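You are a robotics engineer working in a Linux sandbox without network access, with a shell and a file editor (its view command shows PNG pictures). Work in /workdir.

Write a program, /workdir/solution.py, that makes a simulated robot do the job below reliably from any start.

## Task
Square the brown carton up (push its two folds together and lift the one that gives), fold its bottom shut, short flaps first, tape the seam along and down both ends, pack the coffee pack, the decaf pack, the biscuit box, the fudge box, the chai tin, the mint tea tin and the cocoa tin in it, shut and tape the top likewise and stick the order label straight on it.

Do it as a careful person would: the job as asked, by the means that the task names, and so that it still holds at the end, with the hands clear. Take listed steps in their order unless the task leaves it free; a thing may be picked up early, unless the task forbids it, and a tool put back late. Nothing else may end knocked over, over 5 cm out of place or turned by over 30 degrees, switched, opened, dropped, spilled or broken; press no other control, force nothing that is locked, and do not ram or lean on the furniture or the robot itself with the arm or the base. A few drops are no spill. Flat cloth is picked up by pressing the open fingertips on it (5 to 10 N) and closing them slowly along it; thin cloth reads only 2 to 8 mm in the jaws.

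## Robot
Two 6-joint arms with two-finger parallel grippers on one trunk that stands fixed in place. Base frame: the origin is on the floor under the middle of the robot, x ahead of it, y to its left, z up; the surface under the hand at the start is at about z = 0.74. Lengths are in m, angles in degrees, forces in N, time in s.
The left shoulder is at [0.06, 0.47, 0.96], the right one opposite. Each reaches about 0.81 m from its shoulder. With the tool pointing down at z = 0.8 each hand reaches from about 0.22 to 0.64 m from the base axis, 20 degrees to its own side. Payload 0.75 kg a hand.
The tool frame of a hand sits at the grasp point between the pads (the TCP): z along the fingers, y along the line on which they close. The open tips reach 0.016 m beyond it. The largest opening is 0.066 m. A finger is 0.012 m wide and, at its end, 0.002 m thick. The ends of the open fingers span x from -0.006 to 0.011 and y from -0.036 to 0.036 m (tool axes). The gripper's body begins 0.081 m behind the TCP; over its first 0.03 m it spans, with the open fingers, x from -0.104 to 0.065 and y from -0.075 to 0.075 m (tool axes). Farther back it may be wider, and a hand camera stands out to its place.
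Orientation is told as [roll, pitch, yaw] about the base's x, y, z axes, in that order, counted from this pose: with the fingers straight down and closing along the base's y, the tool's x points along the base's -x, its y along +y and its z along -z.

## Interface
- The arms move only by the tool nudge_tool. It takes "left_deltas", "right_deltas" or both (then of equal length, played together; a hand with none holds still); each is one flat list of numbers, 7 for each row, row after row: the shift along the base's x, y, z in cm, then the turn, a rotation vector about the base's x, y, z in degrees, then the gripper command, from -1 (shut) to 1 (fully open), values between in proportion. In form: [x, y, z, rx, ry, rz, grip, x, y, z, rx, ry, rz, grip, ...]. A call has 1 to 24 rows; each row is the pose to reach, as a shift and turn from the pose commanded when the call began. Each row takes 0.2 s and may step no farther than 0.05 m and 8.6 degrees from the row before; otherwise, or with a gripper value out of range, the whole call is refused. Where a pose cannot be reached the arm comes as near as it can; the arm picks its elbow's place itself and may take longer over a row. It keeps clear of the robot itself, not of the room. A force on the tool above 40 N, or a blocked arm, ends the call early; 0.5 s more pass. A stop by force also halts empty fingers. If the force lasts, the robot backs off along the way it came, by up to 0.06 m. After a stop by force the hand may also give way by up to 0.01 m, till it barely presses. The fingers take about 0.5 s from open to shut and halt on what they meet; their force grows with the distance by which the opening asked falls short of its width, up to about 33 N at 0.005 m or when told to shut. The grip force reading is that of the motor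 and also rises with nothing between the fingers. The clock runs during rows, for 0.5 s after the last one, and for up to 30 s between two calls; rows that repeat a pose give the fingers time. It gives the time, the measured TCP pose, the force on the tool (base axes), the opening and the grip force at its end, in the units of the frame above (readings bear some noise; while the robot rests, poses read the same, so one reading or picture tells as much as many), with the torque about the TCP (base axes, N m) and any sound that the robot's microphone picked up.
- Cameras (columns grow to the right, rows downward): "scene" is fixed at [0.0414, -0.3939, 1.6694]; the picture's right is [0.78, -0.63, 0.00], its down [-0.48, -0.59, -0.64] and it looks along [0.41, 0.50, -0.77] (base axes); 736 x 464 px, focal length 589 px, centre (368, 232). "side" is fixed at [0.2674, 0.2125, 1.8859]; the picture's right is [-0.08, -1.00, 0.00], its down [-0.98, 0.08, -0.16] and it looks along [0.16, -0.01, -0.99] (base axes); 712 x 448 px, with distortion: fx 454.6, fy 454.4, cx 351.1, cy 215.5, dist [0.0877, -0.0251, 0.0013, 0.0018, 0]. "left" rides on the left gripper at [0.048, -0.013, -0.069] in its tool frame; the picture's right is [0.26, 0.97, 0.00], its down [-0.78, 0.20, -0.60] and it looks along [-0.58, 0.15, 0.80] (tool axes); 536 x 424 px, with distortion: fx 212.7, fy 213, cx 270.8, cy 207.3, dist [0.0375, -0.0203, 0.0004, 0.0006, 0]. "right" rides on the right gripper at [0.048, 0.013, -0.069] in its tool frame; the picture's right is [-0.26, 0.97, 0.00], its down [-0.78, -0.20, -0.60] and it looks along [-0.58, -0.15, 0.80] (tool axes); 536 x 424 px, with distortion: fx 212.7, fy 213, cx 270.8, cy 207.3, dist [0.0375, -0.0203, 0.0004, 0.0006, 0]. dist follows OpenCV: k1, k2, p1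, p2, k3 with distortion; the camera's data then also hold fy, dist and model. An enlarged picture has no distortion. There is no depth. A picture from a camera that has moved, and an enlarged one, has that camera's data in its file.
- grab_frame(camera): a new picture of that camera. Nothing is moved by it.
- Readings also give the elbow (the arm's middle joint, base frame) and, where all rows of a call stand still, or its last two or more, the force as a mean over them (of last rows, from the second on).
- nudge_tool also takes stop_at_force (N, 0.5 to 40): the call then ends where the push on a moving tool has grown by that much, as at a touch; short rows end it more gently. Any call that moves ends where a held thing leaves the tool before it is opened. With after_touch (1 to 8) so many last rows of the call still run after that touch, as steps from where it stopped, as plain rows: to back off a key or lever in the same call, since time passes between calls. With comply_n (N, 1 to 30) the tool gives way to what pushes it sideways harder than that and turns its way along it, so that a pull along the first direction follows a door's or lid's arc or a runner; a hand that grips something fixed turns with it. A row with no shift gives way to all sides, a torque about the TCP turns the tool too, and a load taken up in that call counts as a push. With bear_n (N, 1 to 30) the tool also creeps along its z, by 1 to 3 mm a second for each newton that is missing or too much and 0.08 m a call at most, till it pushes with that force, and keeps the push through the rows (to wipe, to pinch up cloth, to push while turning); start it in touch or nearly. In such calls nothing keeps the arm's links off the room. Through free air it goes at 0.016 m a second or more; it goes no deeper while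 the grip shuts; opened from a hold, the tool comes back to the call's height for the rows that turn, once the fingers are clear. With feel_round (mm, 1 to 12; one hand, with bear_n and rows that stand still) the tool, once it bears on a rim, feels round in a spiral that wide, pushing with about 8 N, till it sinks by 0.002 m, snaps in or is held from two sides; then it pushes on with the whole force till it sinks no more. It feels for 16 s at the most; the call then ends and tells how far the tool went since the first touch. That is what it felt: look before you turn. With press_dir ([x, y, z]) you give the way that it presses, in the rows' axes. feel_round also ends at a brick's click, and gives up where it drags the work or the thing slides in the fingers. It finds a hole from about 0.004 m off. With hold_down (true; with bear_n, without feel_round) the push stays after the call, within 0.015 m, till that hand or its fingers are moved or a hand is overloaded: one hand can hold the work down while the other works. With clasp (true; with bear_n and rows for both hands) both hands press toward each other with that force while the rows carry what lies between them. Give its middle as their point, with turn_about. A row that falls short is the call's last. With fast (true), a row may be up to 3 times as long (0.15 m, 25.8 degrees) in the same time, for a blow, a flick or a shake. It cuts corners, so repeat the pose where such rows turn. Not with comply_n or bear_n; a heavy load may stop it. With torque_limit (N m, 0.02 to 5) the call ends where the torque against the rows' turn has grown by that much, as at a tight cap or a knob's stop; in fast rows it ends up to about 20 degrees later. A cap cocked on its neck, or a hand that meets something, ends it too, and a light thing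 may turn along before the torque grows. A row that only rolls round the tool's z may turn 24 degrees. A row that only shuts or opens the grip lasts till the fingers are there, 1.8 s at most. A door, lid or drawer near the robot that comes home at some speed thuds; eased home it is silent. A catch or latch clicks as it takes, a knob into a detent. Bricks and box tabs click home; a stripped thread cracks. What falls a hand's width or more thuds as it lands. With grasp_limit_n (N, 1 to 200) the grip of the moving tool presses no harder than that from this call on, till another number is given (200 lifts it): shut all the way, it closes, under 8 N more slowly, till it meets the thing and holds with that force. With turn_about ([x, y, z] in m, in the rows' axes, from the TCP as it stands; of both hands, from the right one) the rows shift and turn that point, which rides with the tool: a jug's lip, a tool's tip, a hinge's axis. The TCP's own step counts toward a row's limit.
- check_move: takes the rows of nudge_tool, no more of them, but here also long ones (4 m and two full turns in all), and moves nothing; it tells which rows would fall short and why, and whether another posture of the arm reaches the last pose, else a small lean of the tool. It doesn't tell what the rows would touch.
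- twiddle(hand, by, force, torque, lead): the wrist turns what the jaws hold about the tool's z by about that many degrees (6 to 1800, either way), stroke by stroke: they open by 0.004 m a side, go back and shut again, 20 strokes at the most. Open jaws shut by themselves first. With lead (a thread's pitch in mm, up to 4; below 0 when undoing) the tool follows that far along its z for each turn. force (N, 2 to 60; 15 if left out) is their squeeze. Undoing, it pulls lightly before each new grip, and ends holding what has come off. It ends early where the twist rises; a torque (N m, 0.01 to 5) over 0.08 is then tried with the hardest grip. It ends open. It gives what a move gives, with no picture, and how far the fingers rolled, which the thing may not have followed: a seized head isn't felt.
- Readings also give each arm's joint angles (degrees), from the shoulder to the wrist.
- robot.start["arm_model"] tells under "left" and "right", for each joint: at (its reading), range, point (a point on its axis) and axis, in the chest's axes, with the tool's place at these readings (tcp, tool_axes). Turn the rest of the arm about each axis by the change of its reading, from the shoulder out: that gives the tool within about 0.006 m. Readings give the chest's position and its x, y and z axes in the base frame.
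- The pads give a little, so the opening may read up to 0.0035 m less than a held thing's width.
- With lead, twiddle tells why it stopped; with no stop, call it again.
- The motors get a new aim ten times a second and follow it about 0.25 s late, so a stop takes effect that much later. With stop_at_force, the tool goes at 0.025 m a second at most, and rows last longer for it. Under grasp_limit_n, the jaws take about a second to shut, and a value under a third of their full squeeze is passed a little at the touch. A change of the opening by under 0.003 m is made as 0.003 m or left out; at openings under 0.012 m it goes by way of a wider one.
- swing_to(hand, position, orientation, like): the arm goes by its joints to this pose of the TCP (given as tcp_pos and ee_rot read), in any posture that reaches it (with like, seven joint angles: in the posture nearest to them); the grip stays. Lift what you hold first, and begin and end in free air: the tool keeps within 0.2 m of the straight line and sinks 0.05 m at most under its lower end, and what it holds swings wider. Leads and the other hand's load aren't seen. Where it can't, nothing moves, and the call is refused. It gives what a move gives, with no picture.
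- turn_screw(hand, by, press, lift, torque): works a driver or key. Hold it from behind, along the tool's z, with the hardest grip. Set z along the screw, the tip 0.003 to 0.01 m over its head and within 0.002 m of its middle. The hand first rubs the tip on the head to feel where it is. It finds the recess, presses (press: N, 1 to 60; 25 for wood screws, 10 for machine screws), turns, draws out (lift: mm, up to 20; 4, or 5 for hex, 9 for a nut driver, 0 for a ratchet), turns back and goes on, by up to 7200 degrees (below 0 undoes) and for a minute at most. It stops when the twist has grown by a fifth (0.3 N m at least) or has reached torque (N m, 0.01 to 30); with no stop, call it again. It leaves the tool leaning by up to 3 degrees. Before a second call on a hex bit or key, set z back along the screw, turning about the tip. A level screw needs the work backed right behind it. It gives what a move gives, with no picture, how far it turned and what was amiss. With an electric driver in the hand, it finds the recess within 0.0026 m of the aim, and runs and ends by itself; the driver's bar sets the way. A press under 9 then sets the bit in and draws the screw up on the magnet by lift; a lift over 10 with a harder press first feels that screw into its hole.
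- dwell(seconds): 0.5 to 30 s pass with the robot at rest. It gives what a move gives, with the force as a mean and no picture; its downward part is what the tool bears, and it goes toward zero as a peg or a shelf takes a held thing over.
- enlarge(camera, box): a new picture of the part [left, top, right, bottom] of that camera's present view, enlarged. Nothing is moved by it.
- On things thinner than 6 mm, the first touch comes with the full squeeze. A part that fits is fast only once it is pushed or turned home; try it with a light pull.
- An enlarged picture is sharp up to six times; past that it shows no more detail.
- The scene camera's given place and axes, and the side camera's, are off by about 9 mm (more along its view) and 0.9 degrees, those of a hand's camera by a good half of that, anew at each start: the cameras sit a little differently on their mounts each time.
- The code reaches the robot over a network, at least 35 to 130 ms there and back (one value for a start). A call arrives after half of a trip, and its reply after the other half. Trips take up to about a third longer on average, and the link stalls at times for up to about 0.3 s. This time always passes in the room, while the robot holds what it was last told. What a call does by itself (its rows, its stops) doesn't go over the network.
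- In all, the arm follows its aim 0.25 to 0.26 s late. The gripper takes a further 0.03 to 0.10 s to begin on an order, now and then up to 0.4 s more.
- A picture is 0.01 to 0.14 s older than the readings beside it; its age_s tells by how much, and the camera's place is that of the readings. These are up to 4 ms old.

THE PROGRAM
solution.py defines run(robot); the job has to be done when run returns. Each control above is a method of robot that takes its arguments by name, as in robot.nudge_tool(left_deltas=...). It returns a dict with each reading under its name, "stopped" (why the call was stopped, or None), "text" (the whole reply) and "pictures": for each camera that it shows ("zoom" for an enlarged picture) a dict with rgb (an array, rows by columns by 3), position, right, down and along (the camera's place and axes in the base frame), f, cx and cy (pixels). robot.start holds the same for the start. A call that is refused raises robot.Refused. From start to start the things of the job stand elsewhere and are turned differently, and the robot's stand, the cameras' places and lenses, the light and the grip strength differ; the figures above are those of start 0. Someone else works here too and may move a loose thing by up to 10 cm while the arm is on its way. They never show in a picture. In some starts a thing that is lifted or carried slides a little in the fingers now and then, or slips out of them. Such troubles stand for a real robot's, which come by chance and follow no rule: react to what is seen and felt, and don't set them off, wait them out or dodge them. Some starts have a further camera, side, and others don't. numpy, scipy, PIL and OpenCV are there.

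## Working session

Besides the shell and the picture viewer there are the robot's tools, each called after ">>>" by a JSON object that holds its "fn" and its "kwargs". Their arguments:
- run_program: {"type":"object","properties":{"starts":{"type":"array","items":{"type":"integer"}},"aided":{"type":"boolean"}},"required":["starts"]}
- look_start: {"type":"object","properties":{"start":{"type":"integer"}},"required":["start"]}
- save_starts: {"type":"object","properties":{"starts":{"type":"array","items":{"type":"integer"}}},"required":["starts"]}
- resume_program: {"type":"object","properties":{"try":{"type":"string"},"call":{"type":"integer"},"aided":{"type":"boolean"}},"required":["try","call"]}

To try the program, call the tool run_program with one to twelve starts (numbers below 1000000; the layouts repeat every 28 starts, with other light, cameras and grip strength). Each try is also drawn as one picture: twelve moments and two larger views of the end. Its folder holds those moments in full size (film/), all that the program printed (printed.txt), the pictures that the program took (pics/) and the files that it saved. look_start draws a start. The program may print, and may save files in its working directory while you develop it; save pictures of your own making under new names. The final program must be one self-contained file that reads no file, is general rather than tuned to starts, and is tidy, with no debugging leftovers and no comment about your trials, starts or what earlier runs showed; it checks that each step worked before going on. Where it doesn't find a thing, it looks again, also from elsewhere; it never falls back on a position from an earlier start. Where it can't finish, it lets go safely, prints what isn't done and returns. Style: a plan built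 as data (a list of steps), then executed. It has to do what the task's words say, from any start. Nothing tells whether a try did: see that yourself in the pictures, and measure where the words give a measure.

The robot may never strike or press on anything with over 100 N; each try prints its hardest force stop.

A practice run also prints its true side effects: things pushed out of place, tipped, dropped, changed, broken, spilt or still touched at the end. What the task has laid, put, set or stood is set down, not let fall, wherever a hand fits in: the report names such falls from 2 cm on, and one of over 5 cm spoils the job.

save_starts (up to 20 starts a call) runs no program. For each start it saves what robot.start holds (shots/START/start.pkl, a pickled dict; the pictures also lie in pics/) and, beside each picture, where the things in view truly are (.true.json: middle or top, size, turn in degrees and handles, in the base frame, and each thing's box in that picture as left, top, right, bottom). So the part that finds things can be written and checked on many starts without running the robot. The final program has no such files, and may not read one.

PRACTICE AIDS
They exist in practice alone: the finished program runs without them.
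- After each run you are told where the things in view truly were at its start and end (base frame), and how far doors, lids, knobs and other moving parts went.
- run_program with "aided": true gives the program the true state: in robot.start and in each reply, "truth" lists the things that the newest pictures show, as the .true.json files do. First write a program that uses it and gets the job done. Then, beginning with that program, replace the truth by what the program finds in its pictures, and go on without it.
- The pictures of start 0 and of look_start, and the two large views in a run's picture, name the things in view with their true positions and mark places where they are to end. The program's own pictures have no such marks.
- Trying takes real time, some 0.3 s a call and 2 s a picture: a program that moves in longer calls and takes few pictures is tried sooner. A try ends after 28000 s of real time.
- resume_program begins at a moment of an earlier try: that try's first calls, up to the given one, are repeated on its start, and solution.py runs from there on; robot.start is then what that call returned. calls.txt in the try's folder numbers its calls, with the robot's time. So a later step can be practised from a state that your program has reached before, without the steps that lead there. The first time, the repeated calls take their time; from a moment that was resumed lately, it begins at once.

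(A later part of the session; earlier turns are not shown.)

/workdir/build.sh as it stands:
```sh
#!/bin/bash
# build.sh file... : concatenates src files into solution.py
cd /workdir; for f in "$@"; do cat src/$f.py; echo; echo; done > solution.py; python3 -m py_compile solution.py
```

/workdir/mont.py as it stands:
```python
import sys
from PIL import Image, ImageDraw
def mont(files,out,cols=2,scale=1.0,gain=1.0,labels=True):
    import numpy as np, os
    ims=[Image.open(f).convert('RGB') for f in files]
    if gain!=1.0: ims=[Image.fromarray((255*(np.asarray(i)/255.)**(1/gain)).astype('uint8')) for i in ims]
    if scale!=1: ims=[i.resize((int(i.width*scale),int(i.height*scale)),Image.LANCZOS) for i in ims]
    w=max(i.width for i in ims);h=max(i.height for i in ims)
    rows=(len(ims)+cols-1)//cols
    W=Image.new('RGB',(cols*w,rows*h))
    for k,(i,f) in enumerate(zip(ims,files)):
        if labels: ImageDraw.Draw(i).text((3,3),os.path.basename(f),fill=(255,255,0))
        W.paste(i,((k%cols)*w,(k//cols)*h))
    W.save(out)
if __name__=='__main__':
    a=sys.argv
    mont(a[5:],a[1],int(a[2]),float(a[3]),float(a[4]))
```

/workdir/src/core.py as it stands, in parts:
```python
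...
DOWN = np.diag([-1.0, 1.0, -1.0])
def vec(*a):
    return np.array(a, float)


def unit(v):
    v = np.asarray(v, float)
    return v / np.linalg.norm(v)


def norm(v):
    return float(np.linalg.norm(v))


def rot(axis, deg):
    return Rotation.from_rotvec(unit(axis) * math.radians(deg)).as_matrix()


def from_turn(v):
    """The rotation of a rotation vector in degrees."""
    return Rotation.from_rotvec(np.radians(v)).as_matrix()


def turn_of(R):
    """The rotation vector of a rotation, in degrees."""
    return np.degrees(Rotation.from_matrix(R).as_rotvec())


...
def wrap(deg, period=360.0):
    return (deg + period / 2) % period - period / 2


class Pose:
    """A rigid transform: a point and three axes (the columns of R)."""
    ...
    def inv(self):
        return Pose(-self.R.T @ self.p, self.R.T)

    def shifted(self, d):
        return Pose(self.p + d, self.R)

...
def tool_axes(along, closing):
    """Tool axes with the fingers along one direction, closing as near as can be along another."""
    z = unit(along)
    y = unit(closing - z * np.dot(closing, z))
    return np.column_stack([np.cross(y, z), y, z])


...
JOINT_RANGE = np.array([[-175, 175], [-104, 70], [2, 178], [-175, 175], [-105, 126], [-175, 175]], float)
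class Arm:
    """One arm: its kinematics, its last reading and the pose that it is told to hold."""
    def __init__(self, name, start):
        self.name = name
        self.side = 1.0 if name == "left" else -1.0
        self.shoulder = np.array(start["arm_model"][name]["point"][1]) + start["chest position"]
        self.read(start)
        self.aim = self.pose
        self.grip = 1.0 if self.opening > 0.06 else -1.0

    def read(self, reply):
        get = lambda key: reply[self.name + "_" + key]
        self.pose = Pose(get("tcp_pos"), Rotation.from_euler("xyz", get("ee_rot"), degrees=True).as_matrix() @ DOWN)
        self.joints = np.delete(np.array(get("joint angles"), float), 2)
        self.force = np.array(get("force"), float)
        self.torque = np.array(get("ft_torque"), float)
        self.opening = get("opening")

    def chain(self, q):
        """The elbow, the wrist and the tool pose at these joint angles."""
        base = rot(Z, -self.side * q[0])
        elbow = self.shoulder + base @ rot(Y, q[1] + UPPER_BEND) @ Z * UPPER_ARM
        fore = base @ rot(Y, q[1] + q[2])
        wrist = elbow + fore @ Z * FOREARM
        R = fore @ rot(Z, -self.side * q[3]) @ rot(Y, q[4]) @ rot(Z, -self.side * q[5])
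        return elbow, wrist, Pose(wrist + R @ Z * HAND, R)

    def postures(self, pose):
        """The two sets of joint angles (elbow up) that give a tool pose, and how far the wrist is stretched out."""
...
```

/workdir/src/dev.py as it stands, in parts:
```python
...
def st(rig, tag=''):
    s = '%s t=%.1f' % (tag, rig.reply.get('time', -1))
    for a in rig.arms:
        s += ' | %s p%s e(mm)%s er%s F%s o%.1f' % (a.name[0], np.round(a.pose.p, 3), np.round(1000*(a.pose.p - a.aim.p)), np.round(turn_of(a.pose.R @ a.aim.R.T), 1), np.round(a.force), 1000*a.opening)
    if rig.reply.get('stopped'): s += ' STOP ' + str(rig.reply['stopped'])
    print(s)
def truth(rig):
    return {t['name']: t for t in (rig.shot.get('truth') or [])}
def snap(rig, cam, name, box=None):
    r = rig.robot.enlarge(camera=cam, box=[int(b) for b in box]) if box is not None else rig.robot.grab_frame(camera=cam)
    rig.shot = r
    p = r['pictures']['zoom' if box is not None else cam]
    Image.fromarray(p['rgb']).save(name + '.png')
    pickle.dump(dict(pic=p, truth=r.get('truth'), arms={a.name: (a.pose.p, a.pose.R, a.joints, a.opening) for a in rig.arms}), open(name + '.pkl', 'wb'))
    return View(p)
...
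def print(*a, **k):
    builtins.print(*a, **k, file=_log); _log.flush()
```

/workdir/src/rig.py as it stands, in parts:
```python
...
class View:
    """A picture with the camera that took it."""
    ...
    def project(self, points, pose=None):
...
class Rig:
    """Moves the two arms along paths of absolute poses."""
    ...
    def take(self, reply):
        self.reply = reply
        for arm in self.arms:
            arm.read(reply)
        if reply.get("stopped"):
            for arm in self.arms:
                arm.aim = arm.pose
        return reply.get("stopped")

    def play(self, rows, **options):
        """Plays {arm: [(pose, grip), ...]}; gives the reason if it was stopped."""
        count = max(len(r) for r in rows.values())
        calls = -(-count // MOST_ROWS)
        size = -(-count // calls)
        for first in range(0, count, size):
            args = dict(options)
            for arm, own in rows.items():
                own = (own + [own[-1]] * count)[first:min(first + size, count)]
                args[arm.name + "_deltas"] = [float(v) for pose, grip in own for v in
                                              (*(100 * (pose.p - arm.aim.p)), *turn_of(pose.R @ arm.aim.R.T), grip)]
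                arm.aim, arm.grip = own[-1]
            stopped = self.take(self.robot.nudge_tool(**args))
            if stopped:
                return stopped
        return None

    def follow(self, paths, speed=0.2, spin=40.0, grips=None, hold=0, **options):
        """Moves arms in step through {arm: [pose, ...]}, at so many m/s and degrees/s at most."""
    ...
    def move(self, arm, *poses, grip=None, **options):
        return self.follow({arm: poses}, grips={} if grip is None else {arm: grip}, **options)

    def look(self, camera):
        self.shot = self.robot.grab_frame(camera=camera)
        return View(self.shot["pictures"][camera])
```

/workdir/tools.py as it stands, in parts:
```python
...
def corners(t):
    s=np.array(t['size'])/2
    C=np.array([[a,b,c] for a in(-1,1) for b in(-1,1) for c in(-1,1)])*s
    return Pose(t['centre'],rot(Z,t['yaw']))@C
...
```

```bash
cd /workdir; cat > calib1.py <<'EOF'
from tools import *
HUE={'biscuit box':(41,5,.62),'cocoa tin':(23,6,.62),'fudge box':(340,8,.35),'chai tin':(4,7,.5),'mint tea tin':(112,20,.3),'decaf pack':(223,12,.45)}
def blobs(v,truth):
    hsv=cv2.cvtColor(v.rgb.astype('float32')/255,cv2.COLOR_RGB2HSV); out=[]
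    for t in truth:
        if t['name'] in HUE:
            h,dh,s=HUE[t['name']]
            m=((abs(wrap(hsv[...,0]-h))<dh)&(hsv[...,1]>s)&(hsv[...,2]>0.15)).astype('uint8')
            m=cv2.morphologyEx(m,cv2.MORPH_CLOSE,np.ones((5,5)))
            n,lab,stt,cen=cv2.connectedComponentsWithStats(m)
            px=v.project(corners(t)); hull=cv2.convexHull(px.astype('float32')); A=cv2.contourArea(hull); c=px.mean(0)
            for k in range(1,n):
                if norm(cen[k]-c)<45 and stt[k,4]>0.3*A:
                    H=cv2.convexHull(np.argwhere(lab==k)[:,::-1].astype('float32')); M=cv2.moments(H)
                    if 0.7*A<M['m00']<1.3*A and stt[k,0]>0 and stt[k,1]>0 and stt[k,0]+stt[k,2]<536 and stt[k,1]+stt[k,3]<424: out.append((t,np.array([M['m10'],M['m01']])/M['m00']+0.5))
    return out
def cen(v,t,P):
    M=cv2.moments(cv2.convexHull(v.project(corners(t),P).astype('float32')*16)); return np.array([M['m10'],M['m01']])/M['m00']/16
def load(run,n):
    D=[]
    for f in sorted(glob.glob(run+f'/c_{n}*.pkl')):
        d=pickle.load(open(f,'rb')); v=View(d['pic']); p,R,q,o=d['arms'][n]
        b=blobs(v,d['truth'])
        # offset between silhouette centroid and projected centre
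        D.append((v,Pose(p,R),q,np.array([t['centre'] for t,_ in b]).reshape(-1,3),np.array([c-cen(v,t,v.pose)+v.project(t['centre'])[0] for t,c in b]).reshape(-1,2)))
    return D
def axes(arm,q):
    s=-arm.side; base=rot(Z,s*q[0]); e,w,P=arm.chain(q); fore=base@rot(Y,q[1]+q[2]); F2=fore@rot(Z,s*q[3])
    return [s*Z,base@Y,base@Y,s*fore@Z,F2@Y,s*P.R[:,2]],[arm.shoulder,arm.shoulder,e,w,w,w],e,w,P
def grav(arm,q):
    A,O,e,w,P=axes(arm,q)
    ms=[(0.9,(arm.shoulder+e)/2+0.3*(e-arm.shoulder),1),(0.7,(e+w)/2,2),(0.8,P@vec(-0.012,0,-0.11),5)]
    return np.array([sum(np.dot(A[j],np.cross(c-O[j],-9.8*m*Z)) for m,c,k in ms if k>=j) for j in range(6)])
if __name__=='__main__':
  for run in ('runs/005_start4','runs/005_start3'):
    s=pickle.load(open('shots/4/start.pkl','rb'))
    for n in ('left','right'):
        arm=Arm(n,s); D=[d for d in load(run,n) if len(d[3])]
        G=[grav(arm,d[2]) for d in D]
        def res(x,mode):
            r=[]
            for (v,P,q,pts,px),g in zip(D,G):
                dq=x[:6].copy()
                if mode>=1: dq+=x[12:18]*g
                if mode>=2: dq+=x[18:24]*np.tanh(g/0.05)
                C=arm.chain(q+dq)[2]@arm.chain(q)[2].inv()@v.pose@Pose(x[6:9]/1000,from_turn(x[9:12]))
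                r.append((v.project(pts,C)-px).ravel())
            return np.r_[np.concatenate(r),x*0.1]
        for mode in (0,1,2):
            so=least_squares(res,np.zeros(24),args=(mode,),loss='soft_l1',max_nfev=15)
            x=so.x; r=so.fun[:-24]
            print(run[-6:],n,mode,len(r),'med %.2f p90 %.2f'%(np.median(abs(r)),np.percentile(abs(r),90)),'off',np.round(x[:6],1),'cam',np.round(x[6:12],1),'flex',np.round(x[12:18],1) if mode else '','lash',np.round(x[18:],1) if mode>1 else '')
EOF
time python3 calib1.py
```

```text
start4 left 0 312 med 0.38 p90 1.01 off [-1.2  0.1 -0.2  2.6  1.3 -3. ] cam [ 1.6 -2.5 -7.4 -0.5 -1.9  2.2] flex  lash 
start4 left 1 312 med 0.36 p90 0.98 off [-1.2 -0.2 -0.2  2.6  1.2 -1.9] cam [ 2.7 -3.2 -6.3 -0.5 -2.5  3.1] flex [-0.   0.   0.   0.3  0.2  0.7] lash 
start4 left 2 312 med 0.37 p90 1.00 off [-1.2 -0.1 -0.1  2.6  1.2 -1.9] cam [ 2.6 -3.2 -6.3 -0.5 -2.5  3.1] flex [0.  0.  0.  0.2 0.3 1.7] lash [-0.  -0.1 -0.1  0.  -0.  -0.1]
start4 right 0 336 med 0.28 p90 0.85 off [ 1.1  0.2 -0.2 -2.6 -0.8  4.6] cam [ 4.6 -4.6  0.5  0.1  1.2 -1.8] flex  lash 
start4 right 1 336 med 0.27 p90 0.86 off [ 1.1 -0.  -0.3 -2.6 -0.8  4.7] cam [ 4.7 -5.2  0.8  0.   1.2 -1.9] flex [ 0.   0.   0.   0.  -0.1 -0.9] lash 
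start4 right 2 336 med 0.26 p90 0.83 off [ 1.1 -0.  -0.1 -2.6 -0.8  4.6] cam [ 4.7 -5.2  0.7  0.   1.2 -1.9] flex [-0.   0.   0.  -0.1  0.   0.9] lash [ 0.  -0.  -0.1  0.1 -0.  -0.1]
start3 left 0 282 med 0.29 p90 0.86 off [-0.8 -0.1  0.1  2.   0.5 -1.9] cam [ 2.   0.7 -1.8 -0.2  1.5 -2.2] flex  lash 
start3 left 1 282 med 0.31 p90 0.85 off [-0.8 -0.2  0.2  2.   0.5 -1.8] cam [ 2.   0.8 -1.7 -0.2  1.5 -2.1] flex [-0.   0.  -0.  -0.   0.1  0.4] lash 
start3 left 2 282 med 0.30 p90 0.85 off [-0.8 -0.1  0.1  2.   0.5 -2.2] cam [ 1.7  0.7 -1.7 -0.2  1.7 -2.4] flex [ 0.   0.  -0.  -0.1  0.   0.9] lash [-0.  -0.1  0.1  0.   0.  -0. ]
start3 right 0 230 med 0.31 p90 0.85 off [-1.2 -0.3  0.3  3.4  0.1  1.1] cam [-1.1  4.7 -6.7 -0.2  2.1 -2.6] flex  lash 
start3 right 1 230 med 0.29 p90 0.85 off [-1.2 -0.6  0.1  3.4  0.1  1.1] cam [-1.1  4.2 -6.2 -0.2  2.2 -2.7] flex [-0.   0.   0.1  0.1 -0.  -0.3] lash 
start3 right 2 230 med 0.30 p90 0.85 off [-1.2 -0.3  0.1  3.4  0.1  1.1] cam [-1.1  4.2 -6.2 -0.2  2.1 -2.7] flex [ 0.   0.   0.1  0.  -0.  -1.8] lash [ 0.  -0.3  0.1  0.  -0.   0.1]
real	0m25.212s
user	0m25.247s
sys	0m0.451s
```

```bash
cd /workdir; cat > t1.py <<'EOF'
from tools import *
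out=[]
for n in ('left','right'):
  row=[]
  for i in (0,1,3,4):
    s=pickle.load(open(f'shots/{i}/start.pkl','rb')); v=View(s['pictures'][n]); a=Arm(n,s)
    M=a.pose.inv()@v.pose
    if i<2: print(n,M.p,M.R.T)
    im=cv2.resize((255*(v.rgb[130:250,160:380]/255.)**0.5).astype('uint8'),None,fx=2,fy=2,interpolation=cv2.INTER_CUBIC)
    for P in [(x,y,0.016) for x in(-0.006,0.006) for y in(-0.033,0.033)]+[(0,0,0)]:
        c=(v.project(a.pose@vec(*P))[0]-(160,130))*2; cv2.circle(im,tuple(int(t) for t in c),2,(255,0,0),-1)
    row.append(im)
  out.append(np.hstack(row))
Image.fromarray(np.vstack(out)).save('v/a.png')
EOF
python3 t1.py
```

```text
left [ 0.0486 -0.0119 -0.0689] [[ 0.2569  0.9664 -0.0015]
 [-0.7754  0.2052 -0.5972]
 [-0.5769  0.1546  0.8021]]
left [ 0.0471 -0.0115 -0.0687] [[ 0.2574  0.9663 -0.0009]
 [-0.7756  0.206  -0.5966]
 [-0.5764  0.1542  0.8025]]
right [ 0.0483  0.0125 -0.0678] [[-0.2542  0.9671 -0.0012]
 [-0.776  -0.2047 -0.5965]
 [-0.5772 -0.1508  0.8026]]
right [ 0.0482  0.0131 -0.0681] [[-0.2561  0.9667 -0.0001]
 [-0.775  -0.2054 -0.5977]
 [-0.5778 -0.153   0.8017]]
```

View /workdir/v/a.png

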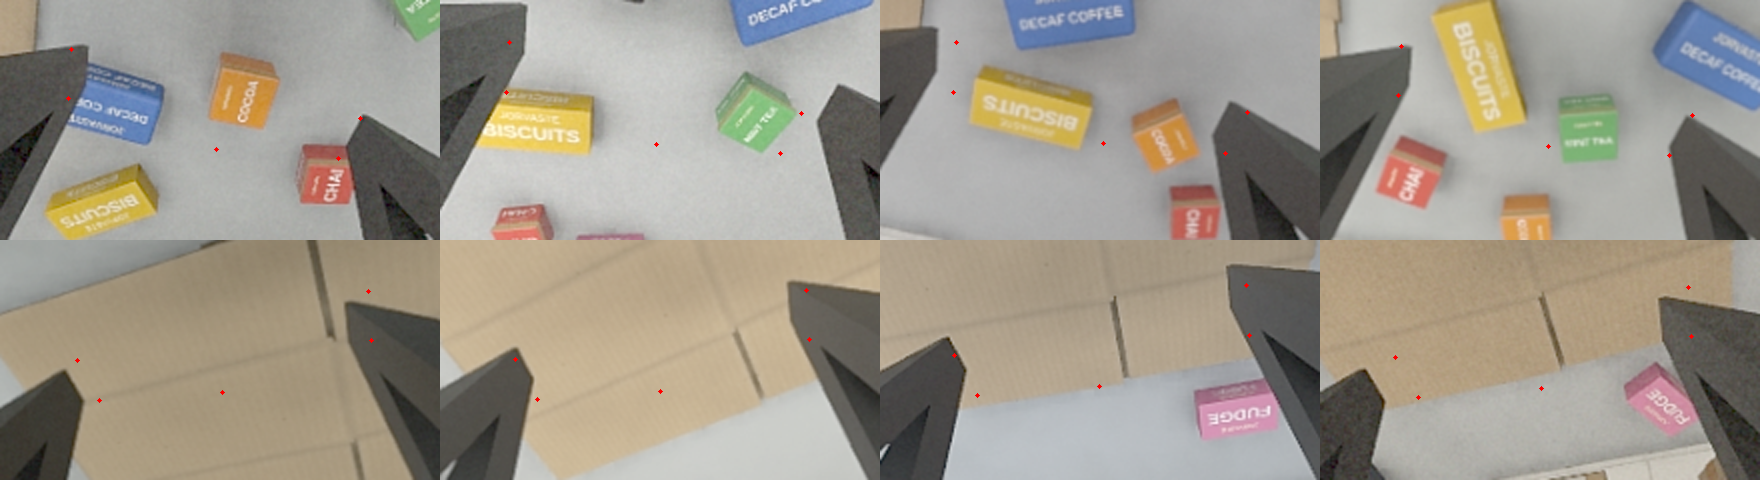

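```bash
cd /workdir; python3 - <<'EOF'
import re
s=open('src/core.py').read()
s=s.replace('''        self.read(start)
        self.aim = self.pose
''','''        self.offsets, self.mount = np.zeros(6), Pose()
        self.read(start)
        self.aim, self.sent = self.pose, self.told
''')
s=s.replace('''        self.pose = Pose(get("tcp_pos"), Rotation.from_euler("xyz", get("ee_rot"), degrees=True).as_matrix() @ DOWN)
        self.joints = np.delete(np.array(get("joint angles"), float), 2)
''','''        self.told = Pose(get("tcp_pos"), Rotation.from_euler("xyz", get("ee_rot"), degrees=True).as_matrix() @ DOWN)
        self.joints = np.delete(np.array(get("joint angles"), float), 2)
        self.pose = self.correction(self.joints) @ self.told @ self.mount
''')
s=s.replace('''    def chain(self, q):''','''    def correction(self, q):
        """What the joints' offsets do to the tool's pose in this posture."""
        return self.chain(q + self.offsets)[2] @ self.chain(q)[2].inv()

    def posture(self, pose, near):
        """The joint readings, nearest to the given ones, at which the tool truly has this pose."""
        options = [q - self.offsets for q in self.postures(pose @ self.mount.inv())[0]]
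        return min(options, key=lambda q: np.abs(wrap(q - near)).sum())

    def order(self, pose, near):
        """The pose to command, so that the tool truly gets to this one, and its posture."""
        q = self.posture(pose, near)
        return self.correction(q).inv() @ pose @ self.mount.inv(), q

    def chain(self, q):''')
open('src/core.py','w').write(s)
s=open('src/rig.py').read()
s=s.replace("arm.aim = arm.pose\n","arm.aim, arm.sent = arm.pose, arm.told\n")
s=s.replace('''                args[arm.name + "_deltas"] = [float(v) for pose, grip in own for v in
                                              (*(100 * (pose.p - arm.aim.p)), *turn_of(pose.R @ arm.aim.R.T), grip)]
                arm.aim, arm.grip = own[-1]
''','''                numbers, q = [], arm.joints
                for pose, grip in own:
                    order, q = arm.order(pose, q)
                    numbers += [*(100 * (order.p - arm.sent.p)), *turn_of(order.R @ arm.sent.R.T), grip]
                args[arm.name + "_deltas"] = [float(v) for v in numbers]
                arm.aim, arm.sent, arm.grip = pose, order, grip
''')
s=s.replace('''    def look(self, camera):''','''    def joint_way(self, arm, pose, q=None):
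        """Poses along the straight way, in joint angles, to a pose."""
        first = arm.posture(arm.aim, arm.joints)
        if q is None:
            inside = lambda q: np.all(q > JOINT_RANGE[:, 0]) and np.all(q < JOINT_RANGE[:, 1])
            options = [q - arm.offsets for q in arm.postures(pose @ arm.mount.inv())[0]]
            q = min(options, key=lambda q: np.abs(q - first).max() + (0 if inside(q) else 1000))
        n = max(1, math.ceil(np.abs(q - first).max() / 6))
        return [arm.chain(first + (q - first) * k / n + arm.offsets)[2] @ arm.mount for k in range(1, n)] + [pose]

    def swing(self, goals, **options):
        """Takes arms by their joints to {arm: pose}."""
        return self.follow({arm: self.joint_way(arm, pose) for arm, pose in goals.items()}, **options)

    def look(self, camera):''')
open('src/rig.py','w').write(s)
EOF
cat >> src/dev.py <<'EOF'
def cal4(rig):
    rig.left.offsets=vec(-1.2,0.1,-0.2,2.6,1.3,-3.0); rig.right.offsets=vec(1.1,0.2,-0.2,-2.6,-0.8,4.6)
    for a in rig.arms: a.read(rig.reply); a.aim=a.pose
def parts(rig, cam=None):
    if cam: rig.look(cam)
    T=truth(rig); c=T.get('brown carton')
    print('   ', (c['centre'],c['yaw'],c['tilt']) if c else None, [(k.replace('brown carton ','').replace('bottom flap','B').replace('top flap','T'),round(t['now'])) for k,t in T.items() if 'now' in t], [(t['centre'],t['yaw'],t['tilt']) for k,t in T.items() if 'gun' in k])
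EOF
cat > src/exp.py <<'EOF'
def run(robot):
    rig = Rig(robot); L, R = rig.arms; cal4(rig)
    cx, yl, yr, yh = 0.4, 0.035, -0.375, -0.205
    zl=unit(vec(0,-math.sin(math.radians(55)),-math.cos(math.radians(55))))
    RL=tool_axes(zl,X)
    print(RL)
    PL=Pose(vec(cx,yl+0.012,0.748)-0.016*zl,RL)
    def PR(th,r=0.16,tilt=50,dz=0.0):
        z=vec(0,math.sin(math.radians(tilt)),-math.cos(math.radians(tilt)))
        return Pose(vec(cx,yh-r*math.cos(math.radians(th)),0.742+dz+r*math.sin(math.radians(th)))-0.016*z,tool_axes(z,Y))
    rig.swing({L:PL.shifted(vec(0,0.02,0.1)),R:PR(0,0.19,dz=0.15)},grips={R:-1}); st(rig); print(L.joints,R.joints)
    rig.follow({L:[PL.shifted(0.01*Z)],R:[PR(0,0.19,dz=0.01)]}); st(rig)
    rig.follow({L:[PL.shifted(-0.006*Z)],R:[PR(0,0.19,dz=-0.008)]},speed=0.05); st(rig)
    snap(rig,'scene','a0',[200,130,620,464])
    rig.move(R,PR(0,0.16,dz=-0.005),speed=0.05); st(rig); snap(rig,'scene','a1',[200,130,620,464]); parts(rig)
    for i,th in enumerate((10,25,45,70,90)):
        rig.move(R,PR(th),speed=0.08); st(rig); snap(rig,'scene',f'a{i+2}',[200,130,620,464]); parts(rig)
    for i,th in enumerate((70,40)):
        rig.move(R,PR(th),speed=0.08); st(rig); snap(rig,'scene',f'a{i+7}',[200,130,620,464]); parts(rig)
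EOF
./build.sh core rig dev exp; cat > show.sh <<'EOF'
#!/bin/bash
# show.sh glob cols scale : log of the last run and a montage
cd /workdir; R=$(ls -d runs/* | sort -t/ -k2 -n | tail -1); echo $R; cat $R/log.txt | cut -c1-330 | tail -${4:-60}; [ -n "$1" ] && python3 mont.py v/a.png ${2:-3} ${3:-0.7} 1.3 $(cd $R; for f in $1.png; do echo $R/$f; done)
EOF
chmod +x show.sh
```

```text
(no output)
```

>>> {"fn": "run_program", "kwargs": {"starts": [4], "aided": true}}

```text
start 4: the program ran to its end; ended at 20 s after 20 calls; force stops 0; side effects: none; picture: runs/006_start4/film.png
truly, at the start (base frame, m): brown carton middle [0.4, -0.085, 0.742], turned -90.0 degrees; coffee pack middle [0.304, 0.172, 0.757], turned -114.0 degrees; brown carton inside top [0.355, -0.085, 0.828], turned -90.0 degrees; decaf pack middle [0.42, 0.333, 0.757], turned 74.0 degrees; biscuit box middle [0.461, 0.151, 0.755], turned 24.0 degrees; fudge box middle [0.603, -0.041, 0.754], turned -148.0 degrees; chai tin middle [0.575, 0.096, 0.758], turned 164.0 degrees; mint tea tin middle [0.5, 0.245, 0.758], turned 106.0 degrees; cocoa tin middle [0.618, 0.211, 0.758], turned 14.0 degrees; order label middle [0.645, -0.47, 0.815], turned -90.0 degrees; brown carton left bottom flap middle [0.31, -0.05, 0.749], turned to 0.0 degrees (shut 90.0, open 0.0); brown carton front bottom flap middle [0.306, -0.085, 0.742], turned to 0.0 degrees (shut 90.0, open 0.0); brown carton left wall middle [0.4, -0.05, 0.749], turned to 2.0 degrees (shut 90.0, open 0.0); brown carton back bottom flap middle [0.306, -0.255, 0.752], turned to 0.0 degrees (shut 90.0, open 0.0); brown carton back wall middle [0.4, -0.255, 0.752], turned to 178.0 degrees (shut 90.0, open 0.0);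 brown carton left top flap middle [0.49, -0.05, 0.749], turned to 0.0 degrees (shut 90.0, open 0.0)
truly, at the end (base frame, m): brown carton middle [0.4, -0.085, 0.742], turned -90.0 degrees; coffee pack middle [0.304, 0.172, 0.757], turned -114.0 degrees; brown carton inside top [0.355, -0.085, 0.828], turned -90.0 degrees; decaf pack middle [0.42, 0.333, 0.757], turned 74.0 degrees; biscuit box middle [0.461, 0.151, 0.755], turned 24.0 degrees; fudge box middle [0.603, -0.041, 0.754], turned -148.0 degrees; chai tin middle [0.575, 0.096, 0.758], turned 164.0 degrees; mint tea tin middle [0.5, 0.245, 0.758], turned 106.0 degrees; cocoa tin middle [0.618, 0.211, 0.758], turned 14.0 degrees; order label middle [0.645, -0.47, 0.815], turned -90.0 degrees; brown carton back wall middle [0.4, -0.255, 0.752], turned to 178.0 degrees (shut 90.0, open 0.0); brown carton right wall middle [0.4, -0.29, 0.745], turned to 2.0 degrees (shut 90.0, open 0.0); brown carton left top flap middle [0.49, -0.05, 0.749], turned to 0.0 degrees (shut 90.0, open 0.0); brown carton back top flap middle [0.494, -0.255, 0.752], turned to 0.0 degrees (shut 90.0, open 0.0); brown carton right top flap middle [0.49, -0.29, 0.745], turned to -0.0 degrees (shut 90.0, open 0.0); brown carton back bottom flap middle [0.306, -0.255, 0.752], turned to 0.0 degrees (shut 90.0, open 0.0)
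truly, parts that move: brown carton left bottom flap turns from 90 (shut) to 0 (open) degrees: 0 at the start, 0 to 0 on the way, 0 at the end; brown carton front bottom flap turns from 90 (shut) to 0 (open) degrees: 0 at the start, 0 to 0 on the way, 0 at the end; brown carton left wall turns from 90 (shut) to 0 (open) degrees: 2 at the start, 2 to 2 on the way, 2 at the end; brown carton back bottom flap turns from 90 (shut) to 0 (open) degrees: 0 at the start, 0 to 0 on the way, 0 at the end; brown carton back wall turns from 90 (shut) to 0 (open) degrees: 178 at the start, 178 to 178 on the way, 178 at the end; brown carton left top flap turns from 90 (shut) to 0 (open) degrees: 0 at the start, 0 to 0 on the way, 0 at the end; brown carton right wall turns from 90 (shut) to 0 (open) degrees: 2 at the start, 2 to 2 on the way, 2 at the end; brown carton right top flap turns from 90 (shut) to 0 (open) degrees: -0 at the start, -0 to -0 on the way, -0 at the end
```

```bash
cd /workdir; ./show.sh 'a?'
```

```text
runs/006_start4
[[ 0.      1.      0.    ]
 [ 0.5736  0.     -0.8192]
 [-0.8192  0.     -0.5736]]
 t=3.6 | l p[0.547 0.124 0.94 ] e(mm)[147.  43.  83.] er[ 3.3 -9.1 49.8] F[ 0. -1.  2.] o66.0 | r p[ 0.404 -0.374  0.911] e(mm)[ 4. 34.  9.] er[-4.3  6.9  5.6] F[ 7. -1. -1.] o0.0
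[ 37.2  24.   98.  -48.9   1.3  39.3] [ -8.   15.8 111.8  47.4  77.4 -34.4]
 t=4.5 | l p[0.547 0.123 0.937] e(mm)[147.  63. 170.] er[ 3.4 -9.  49.7] F[-1. -2.  2.] o66.0 | r p[ 0.405 -0.374  0.886] e(mm)[  5.  33. 124.] er[-4.5  5.4  5.7] F[ 1. -0.  3.] o0.0
 t=5.3 | l p[0.547 0.123 0.933] e(mm)[147.  63. 182.] er[ 3.7 -8.7 49.5] F[-1.  1.  2.] o66.0 | r p[ 0.405 -0.374  0.876] e(mm)[  5.  33. 132.] er[-4.3  5.4  5.6] F[ 1. -0.  3.] o0.0
 t=7.1 | l p[0.547 0.123 0.933] e(mm)[147.  63. 181.] er[ 3.7 -8.8 49.5] F[-2.  1.  2.] o66.0 | r p[ 0.404 -0.346  0.874] e(mm)[  4.  31. 127.] er[-4.2  5.6  5.5] F[ 4. -1.  0.] o0.0
    ([0.4, -0.085, 0.742], -90.0, 0) [('right wall', 2), ('back wall', 178), ('right T', 0), ('right B', 0), ('back T', 0), ('back B', 0)] []
 t=8.7 | l p[0.547 0.123 0.932] e(mm)[147.  63. 181.] er[ 3.7 -8.8 49.5] F[-2.  1.  2.] o66.0 | r p[ 0.401 -0.344  0.899] e(mm)[  1.  31. 119.] er[-4.1  7.1  4.6] F[-0. -0. -5.] o0.0
    ([0.4, -0.085, 0.742], -90.0, 0) [('right wall', 2), ('back wall', 178), ('right B', 0), ('right T', 0), ('back B', 0), ('back T', 0)] []
 t=10.2 | l p[0.547 0.123 0.932] e(mm)[147.  63. 181.] er[ 3.7 -8.8 49.5] F[-2.  0.  2.] o66.0 | r p[ 0.401 -0.332  0.94 ] e(mm)[  1.  31. 120.] er[-4.1  7.   4.5] F[-0.  1. -5.] o0.0
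    ([0.4, -0.085, 0.742], -90.0, 0) [('right wall', 2), ('back wall', 178), ('right B', 0), ('right T', 0), ('back B', 0), ('back T', 0)] []
 t=12.0 | l p[0.547 0.123 0.932] e(mm)[147.  63. 181.] er[ 3.8 -8.7 49.4] F[-1.  1.  1.] o66.0 | r p[ 0.403 -0.299  0.983] e(mm)[  3.  31. 118.] er[-4.3  7.1  4.5] F[ 0. -0. -4.] o0.0
    ([0.4, -0.085, 0.742], -90.0, 0) [('back wall', 178), ('right wall', 2), ('back T', 0), ('back B', 0), ('right T', 0), ('right B', 0)] []
 t=14.1 | l p[0.547 0.123 0.931] e(mm)[147.  63. 180.] er[ 3.8 -8.7 49.4] F[-2.  1.  2.] o66.0 | r p[ 0.404 -0.238  1.022] e(mm)[  4.  34. 119.] er[-4.3  6.8  4.8] F[-1. -1. -2.] o0.0
    ([0.4, -0.085, 0.742], -90.0, 0) [('left T', 0), ('back wall', 178), ('right wall', 2), ('front T', 0), ('back T', 0), ('back B', 0)] []
 t=15.9 | l p[0.547 0.123 0.931] e(mm)[147.  63. 180.] er[ 3.8 -8.7 49.4] F[-1.  0.  1.] o66.0 | r p[ 0.402 -0.186  1.036] e(mm)[  2.  31. 124.] er[-4.1  6.1  4.9] F[-6. -4. -1.] o0.0
    ([0.4, -0.085, 0.742], -90.0, 0) [('left T', 0), ('front T', 0), ('left wall', 2), ('back wall', 178), ('back T', 0), ('back B', 0)] []
 t=17.6 | l p[0.547 0.123 0.931] e(mm)[147.  63. 180.] er[ 3.8 -8.7 49.4] F[-1.  0.  2.] o66.0 | r p[ 0.407 -0.237  1.025] e(mm)[  7.  35. 123.] er[-4.1  6.6  4.6] F[7. 3. 0.] o0.0
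    ([0.4, -0.085, 0.742], -90.0, 0) [('left T', 0), ('back wall', 178), ('front T', 0), ('right wall', 2), ('back T', 0), ('left wall', 2)] []
 t=19.8 | l p[0.547 0.123 0.931] e(mm)[147.  63. 180.] er[ 3.8 -8.7 49.4] F[-1.  0.  1.] o66.0 | r p[ 0.405 -0.306  0.984] e(mm)[  5.  33. 129.] er[-4.1  5.1  4.8] F[ 2. -0.  1.] o0.0
    ([0.4, -0.085, 0.742], -90.0, 0) [('back wall', 178), ('right wall', 2), ('left T', 0), ('back T', 0), ('right T', 0), ('back B', 0)] []
```

View /workdir/v/a.png

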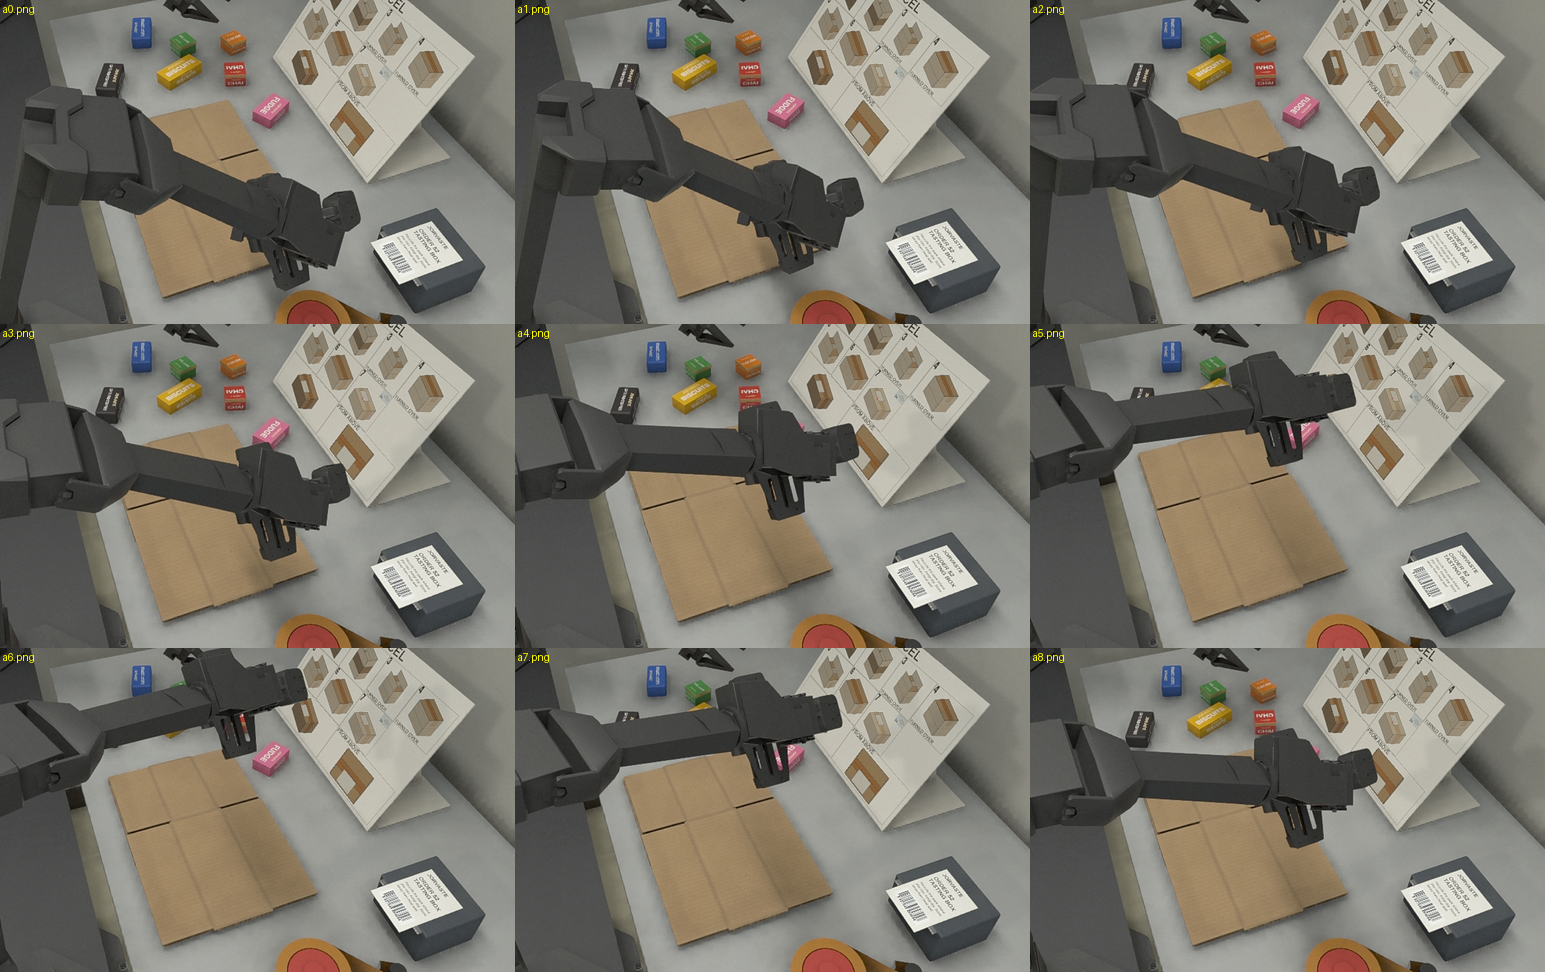

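```bash
cd /workdir; cat >> src/dev.py <<'EOF'
_take = Rig.take
def _take2(self, reply):
    extra = [l for l in reply['text'].split('\n') if not l.startswith(('time:', 'left_', 'right_', 'chest')) and 'joints allow' not in l]
    if extra: print('  >> t=%.1f' % reply.get('time', -1), ' / '.join(extra)[:600])
    return _take(self, reply)
Rig.take = _take2
EOF
python3 - <<'EOF'
s=open('/workdir/src/exp.py').read()
s=s.replace("    snap(rig,'scene','a0'","    return\n    snap(rig,'scene','a0'")
open('/workdir/src/exp.py','w').write(s)
EOF
./build.sh core rig dev exp; cat runs/006_start4/calls.txt | cut -c1-200 | head -5
cat > t1.py <<'EOF'
from tools import *
s=pickle.load(open('shots/4/start.pkl','rb')); L=Arm('left',s)
zl=unit(vec(0,-math.sin(math.radians(55)),-math.cos(math.radians(55))))
print(L.joints)
for c in (X,-X):
  print(L.postures(Pose((0.4,0.08,0.857),tool_axes(zl,c))))
EOF
python3 t1.py
```

```text
1 3.6 s nudge_tool
2 4.5 s nudge_tool
3 5.3 s nudge_tool
4 5.5 s enlarge
5 7.1 s nudge_tool
[42.4 14.3 82.4  0.  84.3 42.2]
([array([  33.6437,   30.0708,  106.5123,   84.5911,   43.2351, -123.3524]), array([ 33.6437,  30.0708, 106.5123, -95.4089, -43.2351,  56.6476])], 0.40857415823082666)
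([array([ 33.6437,  30.0708, 106.5123,  84.5911,  43.2351,  56.6476]), array([  33.6437,   30.0708,  106.5123,  -95.4089,  -43.2351, -123.3524])], 0.40857415823082666)
```

>>> {"fn": "run_program", "kwargs": {"starts": [4]}}

```text
start 4: the program ran to its end; ended at 5 s after 3 calls; force stops 0; side effects: none; picture: runs/007_start4/film.png
truly, at the start (base frame, m): brown carton middle [0.4, -0.085, 0.742], turned -90.0 degrees; coffee pack middle [0.304, 0.172, 0.757], turned -114.0 degrees; brown carton inside top [0.355, -0.085, 0.828], turned -90.0 degrees; decaf pack middle [0.42, 0.333, 0.757], turned 74.0 degrees; biscuit box middle [0.461, 0.151, 0.755], turned 24.0 degrees; fudge box middle [0.603, -0.041, 0.754], turned -148.0 degrees; chai tin middle [0.575, 0.096, 0.758], turned 164.0 degrees; mint tea tin middle [0.5, 0.245, 0.758], turned 106.0 degrees; cocoa tin middle [0.618, 0.211, 0.758], turned 14.0 degrees; order label middle [0.645, -0.47, 0.815], turned -90.0 degrees; brown carton left bottom flap middle [0.31, -0.05, 0.749], turned to 0.0 degrees (shut 90.0, open 0.0); brown carton front bottom flap middle [0.306, -0.085, 0.742], turned to 0.0 degrees (shut 90.0, open 0.0); brown carton left wall middle [0.4, -0.05, 0.749], turned to 2.0 degrees (shut 90.0, open 0.0); brown carton back bottom flap middle [0.306, -0.255, 0.752], turned to 0.0 degrees (shut 90.0, open 0.0); brown carton back wall middle [0.4, -0.255, 0.752], turned to 178.0 degrees (shut 90.0, open 0.0); brown carton left top flap middle [0.49, -0.05, 0.749], turned to 0.0 degrees (shut 90.0, open 0.0)
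truly, at the end (base frame, m): brown carton middle [0.4, -0.085, 0.742], turned -90.0 degrees; coffee pack middle [0.304, 0.172, 0.757], turned -114.0 degrees; brown carton inside top [0.355, -0.085, 0.828], turned -90.0 degrees; decaf pack middle [0.42, 0.333, 0.757], turned 74.0 degrees; biscuit box middle [0.461, 0.151, 0.755], turned 24.0 degrees; fudge box middle [0.603, -0.041, 0.754], turned -148.0 degrees; chai tin middle [0.575, 0.096, 0.758], turned 164.0 degrees; mint tea tin middle [0.5, 0.245, 0.758], turned 106.0 degrees; cocoa tin middle [0.618, 0.211, 0.758], turned 14.0 degrees; order label middle [0.645, -0.47, 0.815], turned -90.0 degrees; brown carton right wall middle [0.4, -0.29, 0.745], turned to 2.0 degrees (shut 90.0, open 0.0); brown carton back wall middle [0.4, -0.255, 0.752], turned to 178.0 degrees (shut 90.0, open 0.0); brown carton right bottom flap middle [0.31, -0.29, 0.745], turned to -0.0 degrees (shut 90.0, open 0.0); red tape gun middle [0.414, -0.526, 0.769], turned 10.0 degrees; brown carton back top flap middle [0.494, -0.255, 0.752], turned to 0.0 degrees (shut 90.0, open 0.0); brown carton back bottom flap middle [0.306, -0.255, 0.752], turned to 0.0 degrees (shut 90.0, open 0.0)
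truly, parts that move: brown carton left bottom flap turns from 90 (shut) to 0 (open) degrees: 0 at the start, 0 to 0 on the way, 0 at the end; brown carton front bottom flap turns from 90 (shut) to 0 (open) degrees: 0 at the start, 0 to 0 on the way, 0 at the end; brown carton left wall turns from 90 (shut) to 0 (open) degrees: 2 at the start, 2 to 2 on the way, 2 at the end; brown carton back bottom flap turns from 90 (shut) to 0 (open) degrees: 0 at the start, 0 to 0 on the way, 0 at the end; brown carton back wall turns from 90 (shut) to 0 (open) degrees: 178 at the start, 178 to 178 on the way, 178 at the end; brown carton left top flap turns from 90 (shut) to 0 (open) degrees: 0 at the start, 0 to 0 on the way, 0 at the end; brown carton right wall turns from 90 (shut) to 0 (open) degrees: 2 at the start, 2 to 2 on the way, 2 at the end; brown carton right top flap turns from 90 (shut) to 0 (open) degrees: -0 at the start, -0 to -0 on the way, -0 at the end
```

```bash
cd /workdir; R=$(ls -d runs/* | tail -1); cat $R/log.txt
```

```text
[[ 0.      1.      0.    ]
 [ 0.5736  0.     -0.8192]
 [-0.8192  0.     -0.5736]]
  >> t=3.6 left hand out of reach, approached as far as the arm can: row 15 (row 15: the arm can't take that pose from this posture; short by 0.018 m and 6.0 degrees)
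 t=3.6 | l p[0.547 0.124 0.94 ] e(mm)[147.  43.  83.] er[ 3.3 -9.1 49.8] F[ 0. -1.  2.] o66.0 | r p[ 0.404 -0.374  0.911] e(mm)[ 4. 34.  9.] er[-4.3  6.9  5.6] F[ 7. -1. -1.] o0.0
[ 37.2  24.   98.  -48.9   1.3  39.3] [ -8.   15.8 111.8  47.4  77.4 -34.4]
  >> t=4.5 left hand out of reach, approached as far as the arm can: row 1 (row 1: the arm can't take that pose from this posture; short by 0.02 m and 0.0 degrees)
 t=4.5 | l p[0.547 0.123 0.937] e(mm)[147.  63. 170.] er[ 3.4 -9.  49.7] F[-1. -2.  2.] o66.0 | r p[ 0.405 -0.374  0.886] e(mm)[  5.  33. 124.] er[-4.5  5.4  5.7] F[ 1. -0.  3.] o0.0
  >> t=5.3 left hand out of reach, approached as far as the arm can: row 1 (row 1: the arm can't take that pose from this posture; short by 0.005 m and 0.0 degrees)
 t=5.3 | l p[0.547 0.123 0.933] e(mm)[147.  63. 182.] er[ 3.7 -8.7 49.5] F[-1.  1.  2.] o66.0 | r p[ 0.405 -0.374  0.876] e(mm)[  5.  33. 132.] er[-4.3  5.4  5.6] F[ 1. -0.  3.] o0.0
```

```bash
cd /workdir; python3 - <<'EOF'
s=open('src/rig.py').read()
s=s.replace('''        if reply.get("stopped"):
            for arm in self.arms:
                arm.aim, arm.sent = arm.pose, arm.told
        return reply.get("stopped")''','''        stopped = reply.get("stopped") or ("out of reach" if "out of reach" in reply["text"] else None)
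        if stopped:
            for arm in self.arms:
                arm.aim, arm.sent = arm.pose, arm.told
        return stopped''')
s=s.replace('''            inside = lambda q: np.all(q > JOINT_RANGE[:, 0]) and np.all(q < JOINT_RANGE[:, 1])
            options = [q - arm.offsets for q in arm.postures(pose @ arm.mount.inv())[0]]
            q = min(options, key=lambda q: np.abs(q - first).max() + (0 if inside(q) else 1000))
''','''            q = arm.postures(pose @ arm.mount.inv())[0][0] - arm.offsets
''')
open('src/rig.py','w').write(s)
s=open('/workdir/src/exp.py').read()
s=s.replace("    return\n","")
s=s.replace("'scene','a0',[200,130,620,464])","'left','a0')").replace("'scene','a1',[200,130,620,464]","'left','a1'").replace("'scene',f'a{i+2}',[200,130,620,464]","'scene',f'a{i+2}',[200,130,620,464]")
open('/workdir/src/exp.py','w').write(s)
EOF
./build.sh core rig dev exp
```

```text
(no output)
```

>>> {"fn": "run_program", "kwargs": {"starts": [4], "aided": true}}

```text
start 4: the program ran to its end; ended at 25 s after 21 calls; force stops 4, the hardest at 54 N; side effects: none; picture: runs/008_start4/film.png
truly, at the start (base frame, m): brown carton middle [0.4, -0.085, 0.742], turned -90.0 degrees; coffee pack middle [0.304, 0.172, 0.757], turned -114.0 degrees; brown carton inside top [0.355, -0.085, 0.828], turned -90.0 degrees; decaf pack middle [0.42, 0.333, 0.757], turned 74.0 degrees; biscuit box middle [0.461, 0.151, 0.755], turned 24.0 degrees; fudge box middle [0.603, -0.041, 0.754], turned -148.0 degrees; chai tin middle [0.575, 0.096, 0.758], turned 164.0 degrees; mint tea tin middle [0.5, 0.245, 0.758], turned 106.0 degrees; cocoa tin middle [0.618, 0.211, 0.758], turned 14.0 degrees; order label middle [0.645, -0.47, 0.815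], turned -90.0 degrees; brown carton left bottom flap middle [0.31, -0.05, 0.749], turned to 0.0 degrees (shut 90.0, open 0.0); brown carton front bottom flap middle [0.306, -0.085, 0.742], turned to 0.0 degrees (shut 90.0, open 0.0); brown carton left wall middle [0.4, -0.05, 0.749], turned to 2.0 degrees (shut 90.0, open 0.0); brown carton back bottom flap middle [0.306, -0.255, 0.752], turned to 0.0 degrees (shut 90.0, open 0.0); brown carton back wall middle [0.4, -0.255, 0.752], turned to 178.0 degrees (shut 90.0, open 0.0); brown carton left top flap middle [0.49, -0.05, 0.749], turned to 0.0 degrees (shut 90.0, open 0.0)
truly, at the end (base frame, m): brown carton middle [0.4, -0.085, 0.742], turned -90.0 degrees; coffee pack middle [0.304, 0.172, 0.757], turned -114.0 degrees; brown carton inside top [0.355, -0.085, 0.828], turned -90.0 degrees; decaf pack middle [0.42, 0.333, 0.757], turned 74.0 degrees; biscuit box middle [0.461, 0.151, 0.755], turned 24.0 degrees; fudge box middle [0.603, -0.041, 0.754], turned -148.0 degrees; chai tin middle [0.575, 0.096, 0.758], turned 164.0 degrees; mint tea tin middle [0.5, 0.245, 0.758], turned 106.0 degrees; cocoa tin middle [0.618, 0.211, 0.758], turned 14.0 degrees; order label middle [0.645, -0.47, 0.815], turned -90.0 degrees; brown carton left wall middle [0.4, -0.05, 0.749], turned to 2.0 degrees (shut 90.0, open 0.0); brown carton right wall middle [0.4, -0.29, 0.745], turned to 2.0 degrees (shut 90.0, open 0.0); brown carton back wall middle [0.4, -0.255, 0.752], turned to 178.0 degrees (shut 90.0, open 0.0); brown carton left bottom flap middle [0.31, -0.05, 0.749], turned to 0.0 degrees (shut 90.0, open 0.0); brown carton left top flap middle [0.49, -0.05, 0.749], turned to 0.0 degrees (shut 90.0, open 0.0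); brown carton right bottom flap middle [0.31, -0.29, 0.745], turned to -0.0 degrees (shut 90.0, open 0.0)
truly, parts that move: brown carton left bottom flap turns from 90 (shut) to 0 (open) degrees: 0 at the start, 0 to 0 on the way, 0 at the end; brown carton front bottom flap turns from 90 (shut) to 0 (open) degrees: 0 at the start, 0 to 0 on the way, 0 at the end; brown carton left wall turns from 90 (shut) to 0 (open) degrees: 2 at the start, 2 to 2 on the way, 2 at the end; brown carton back bottom flap turns from 90 (shut) to 0 (open) degrees: 0 at the start, 0 to 0 on the way, 0 at the end; brown carton back wall turns from 90 (shut) to 0 (open) degrees: 178 at the start, 178 to 178 on the way, 178 at the end; brown carton left top flap turns from 90 (shut) to 0 (open) degrees: 0 at the start, 0 to 0 on the way, 0 at the end; brown carton right wall turns from 90 (shut) to 0 (open) degrees: 2 at the start, 2 to 2 on the way, 2 at the end; brown carton right top flap turns from 90 (shut) to 0 (open) degrees: -0 at the start, -0 to -0 on the way, -0 at the end
```

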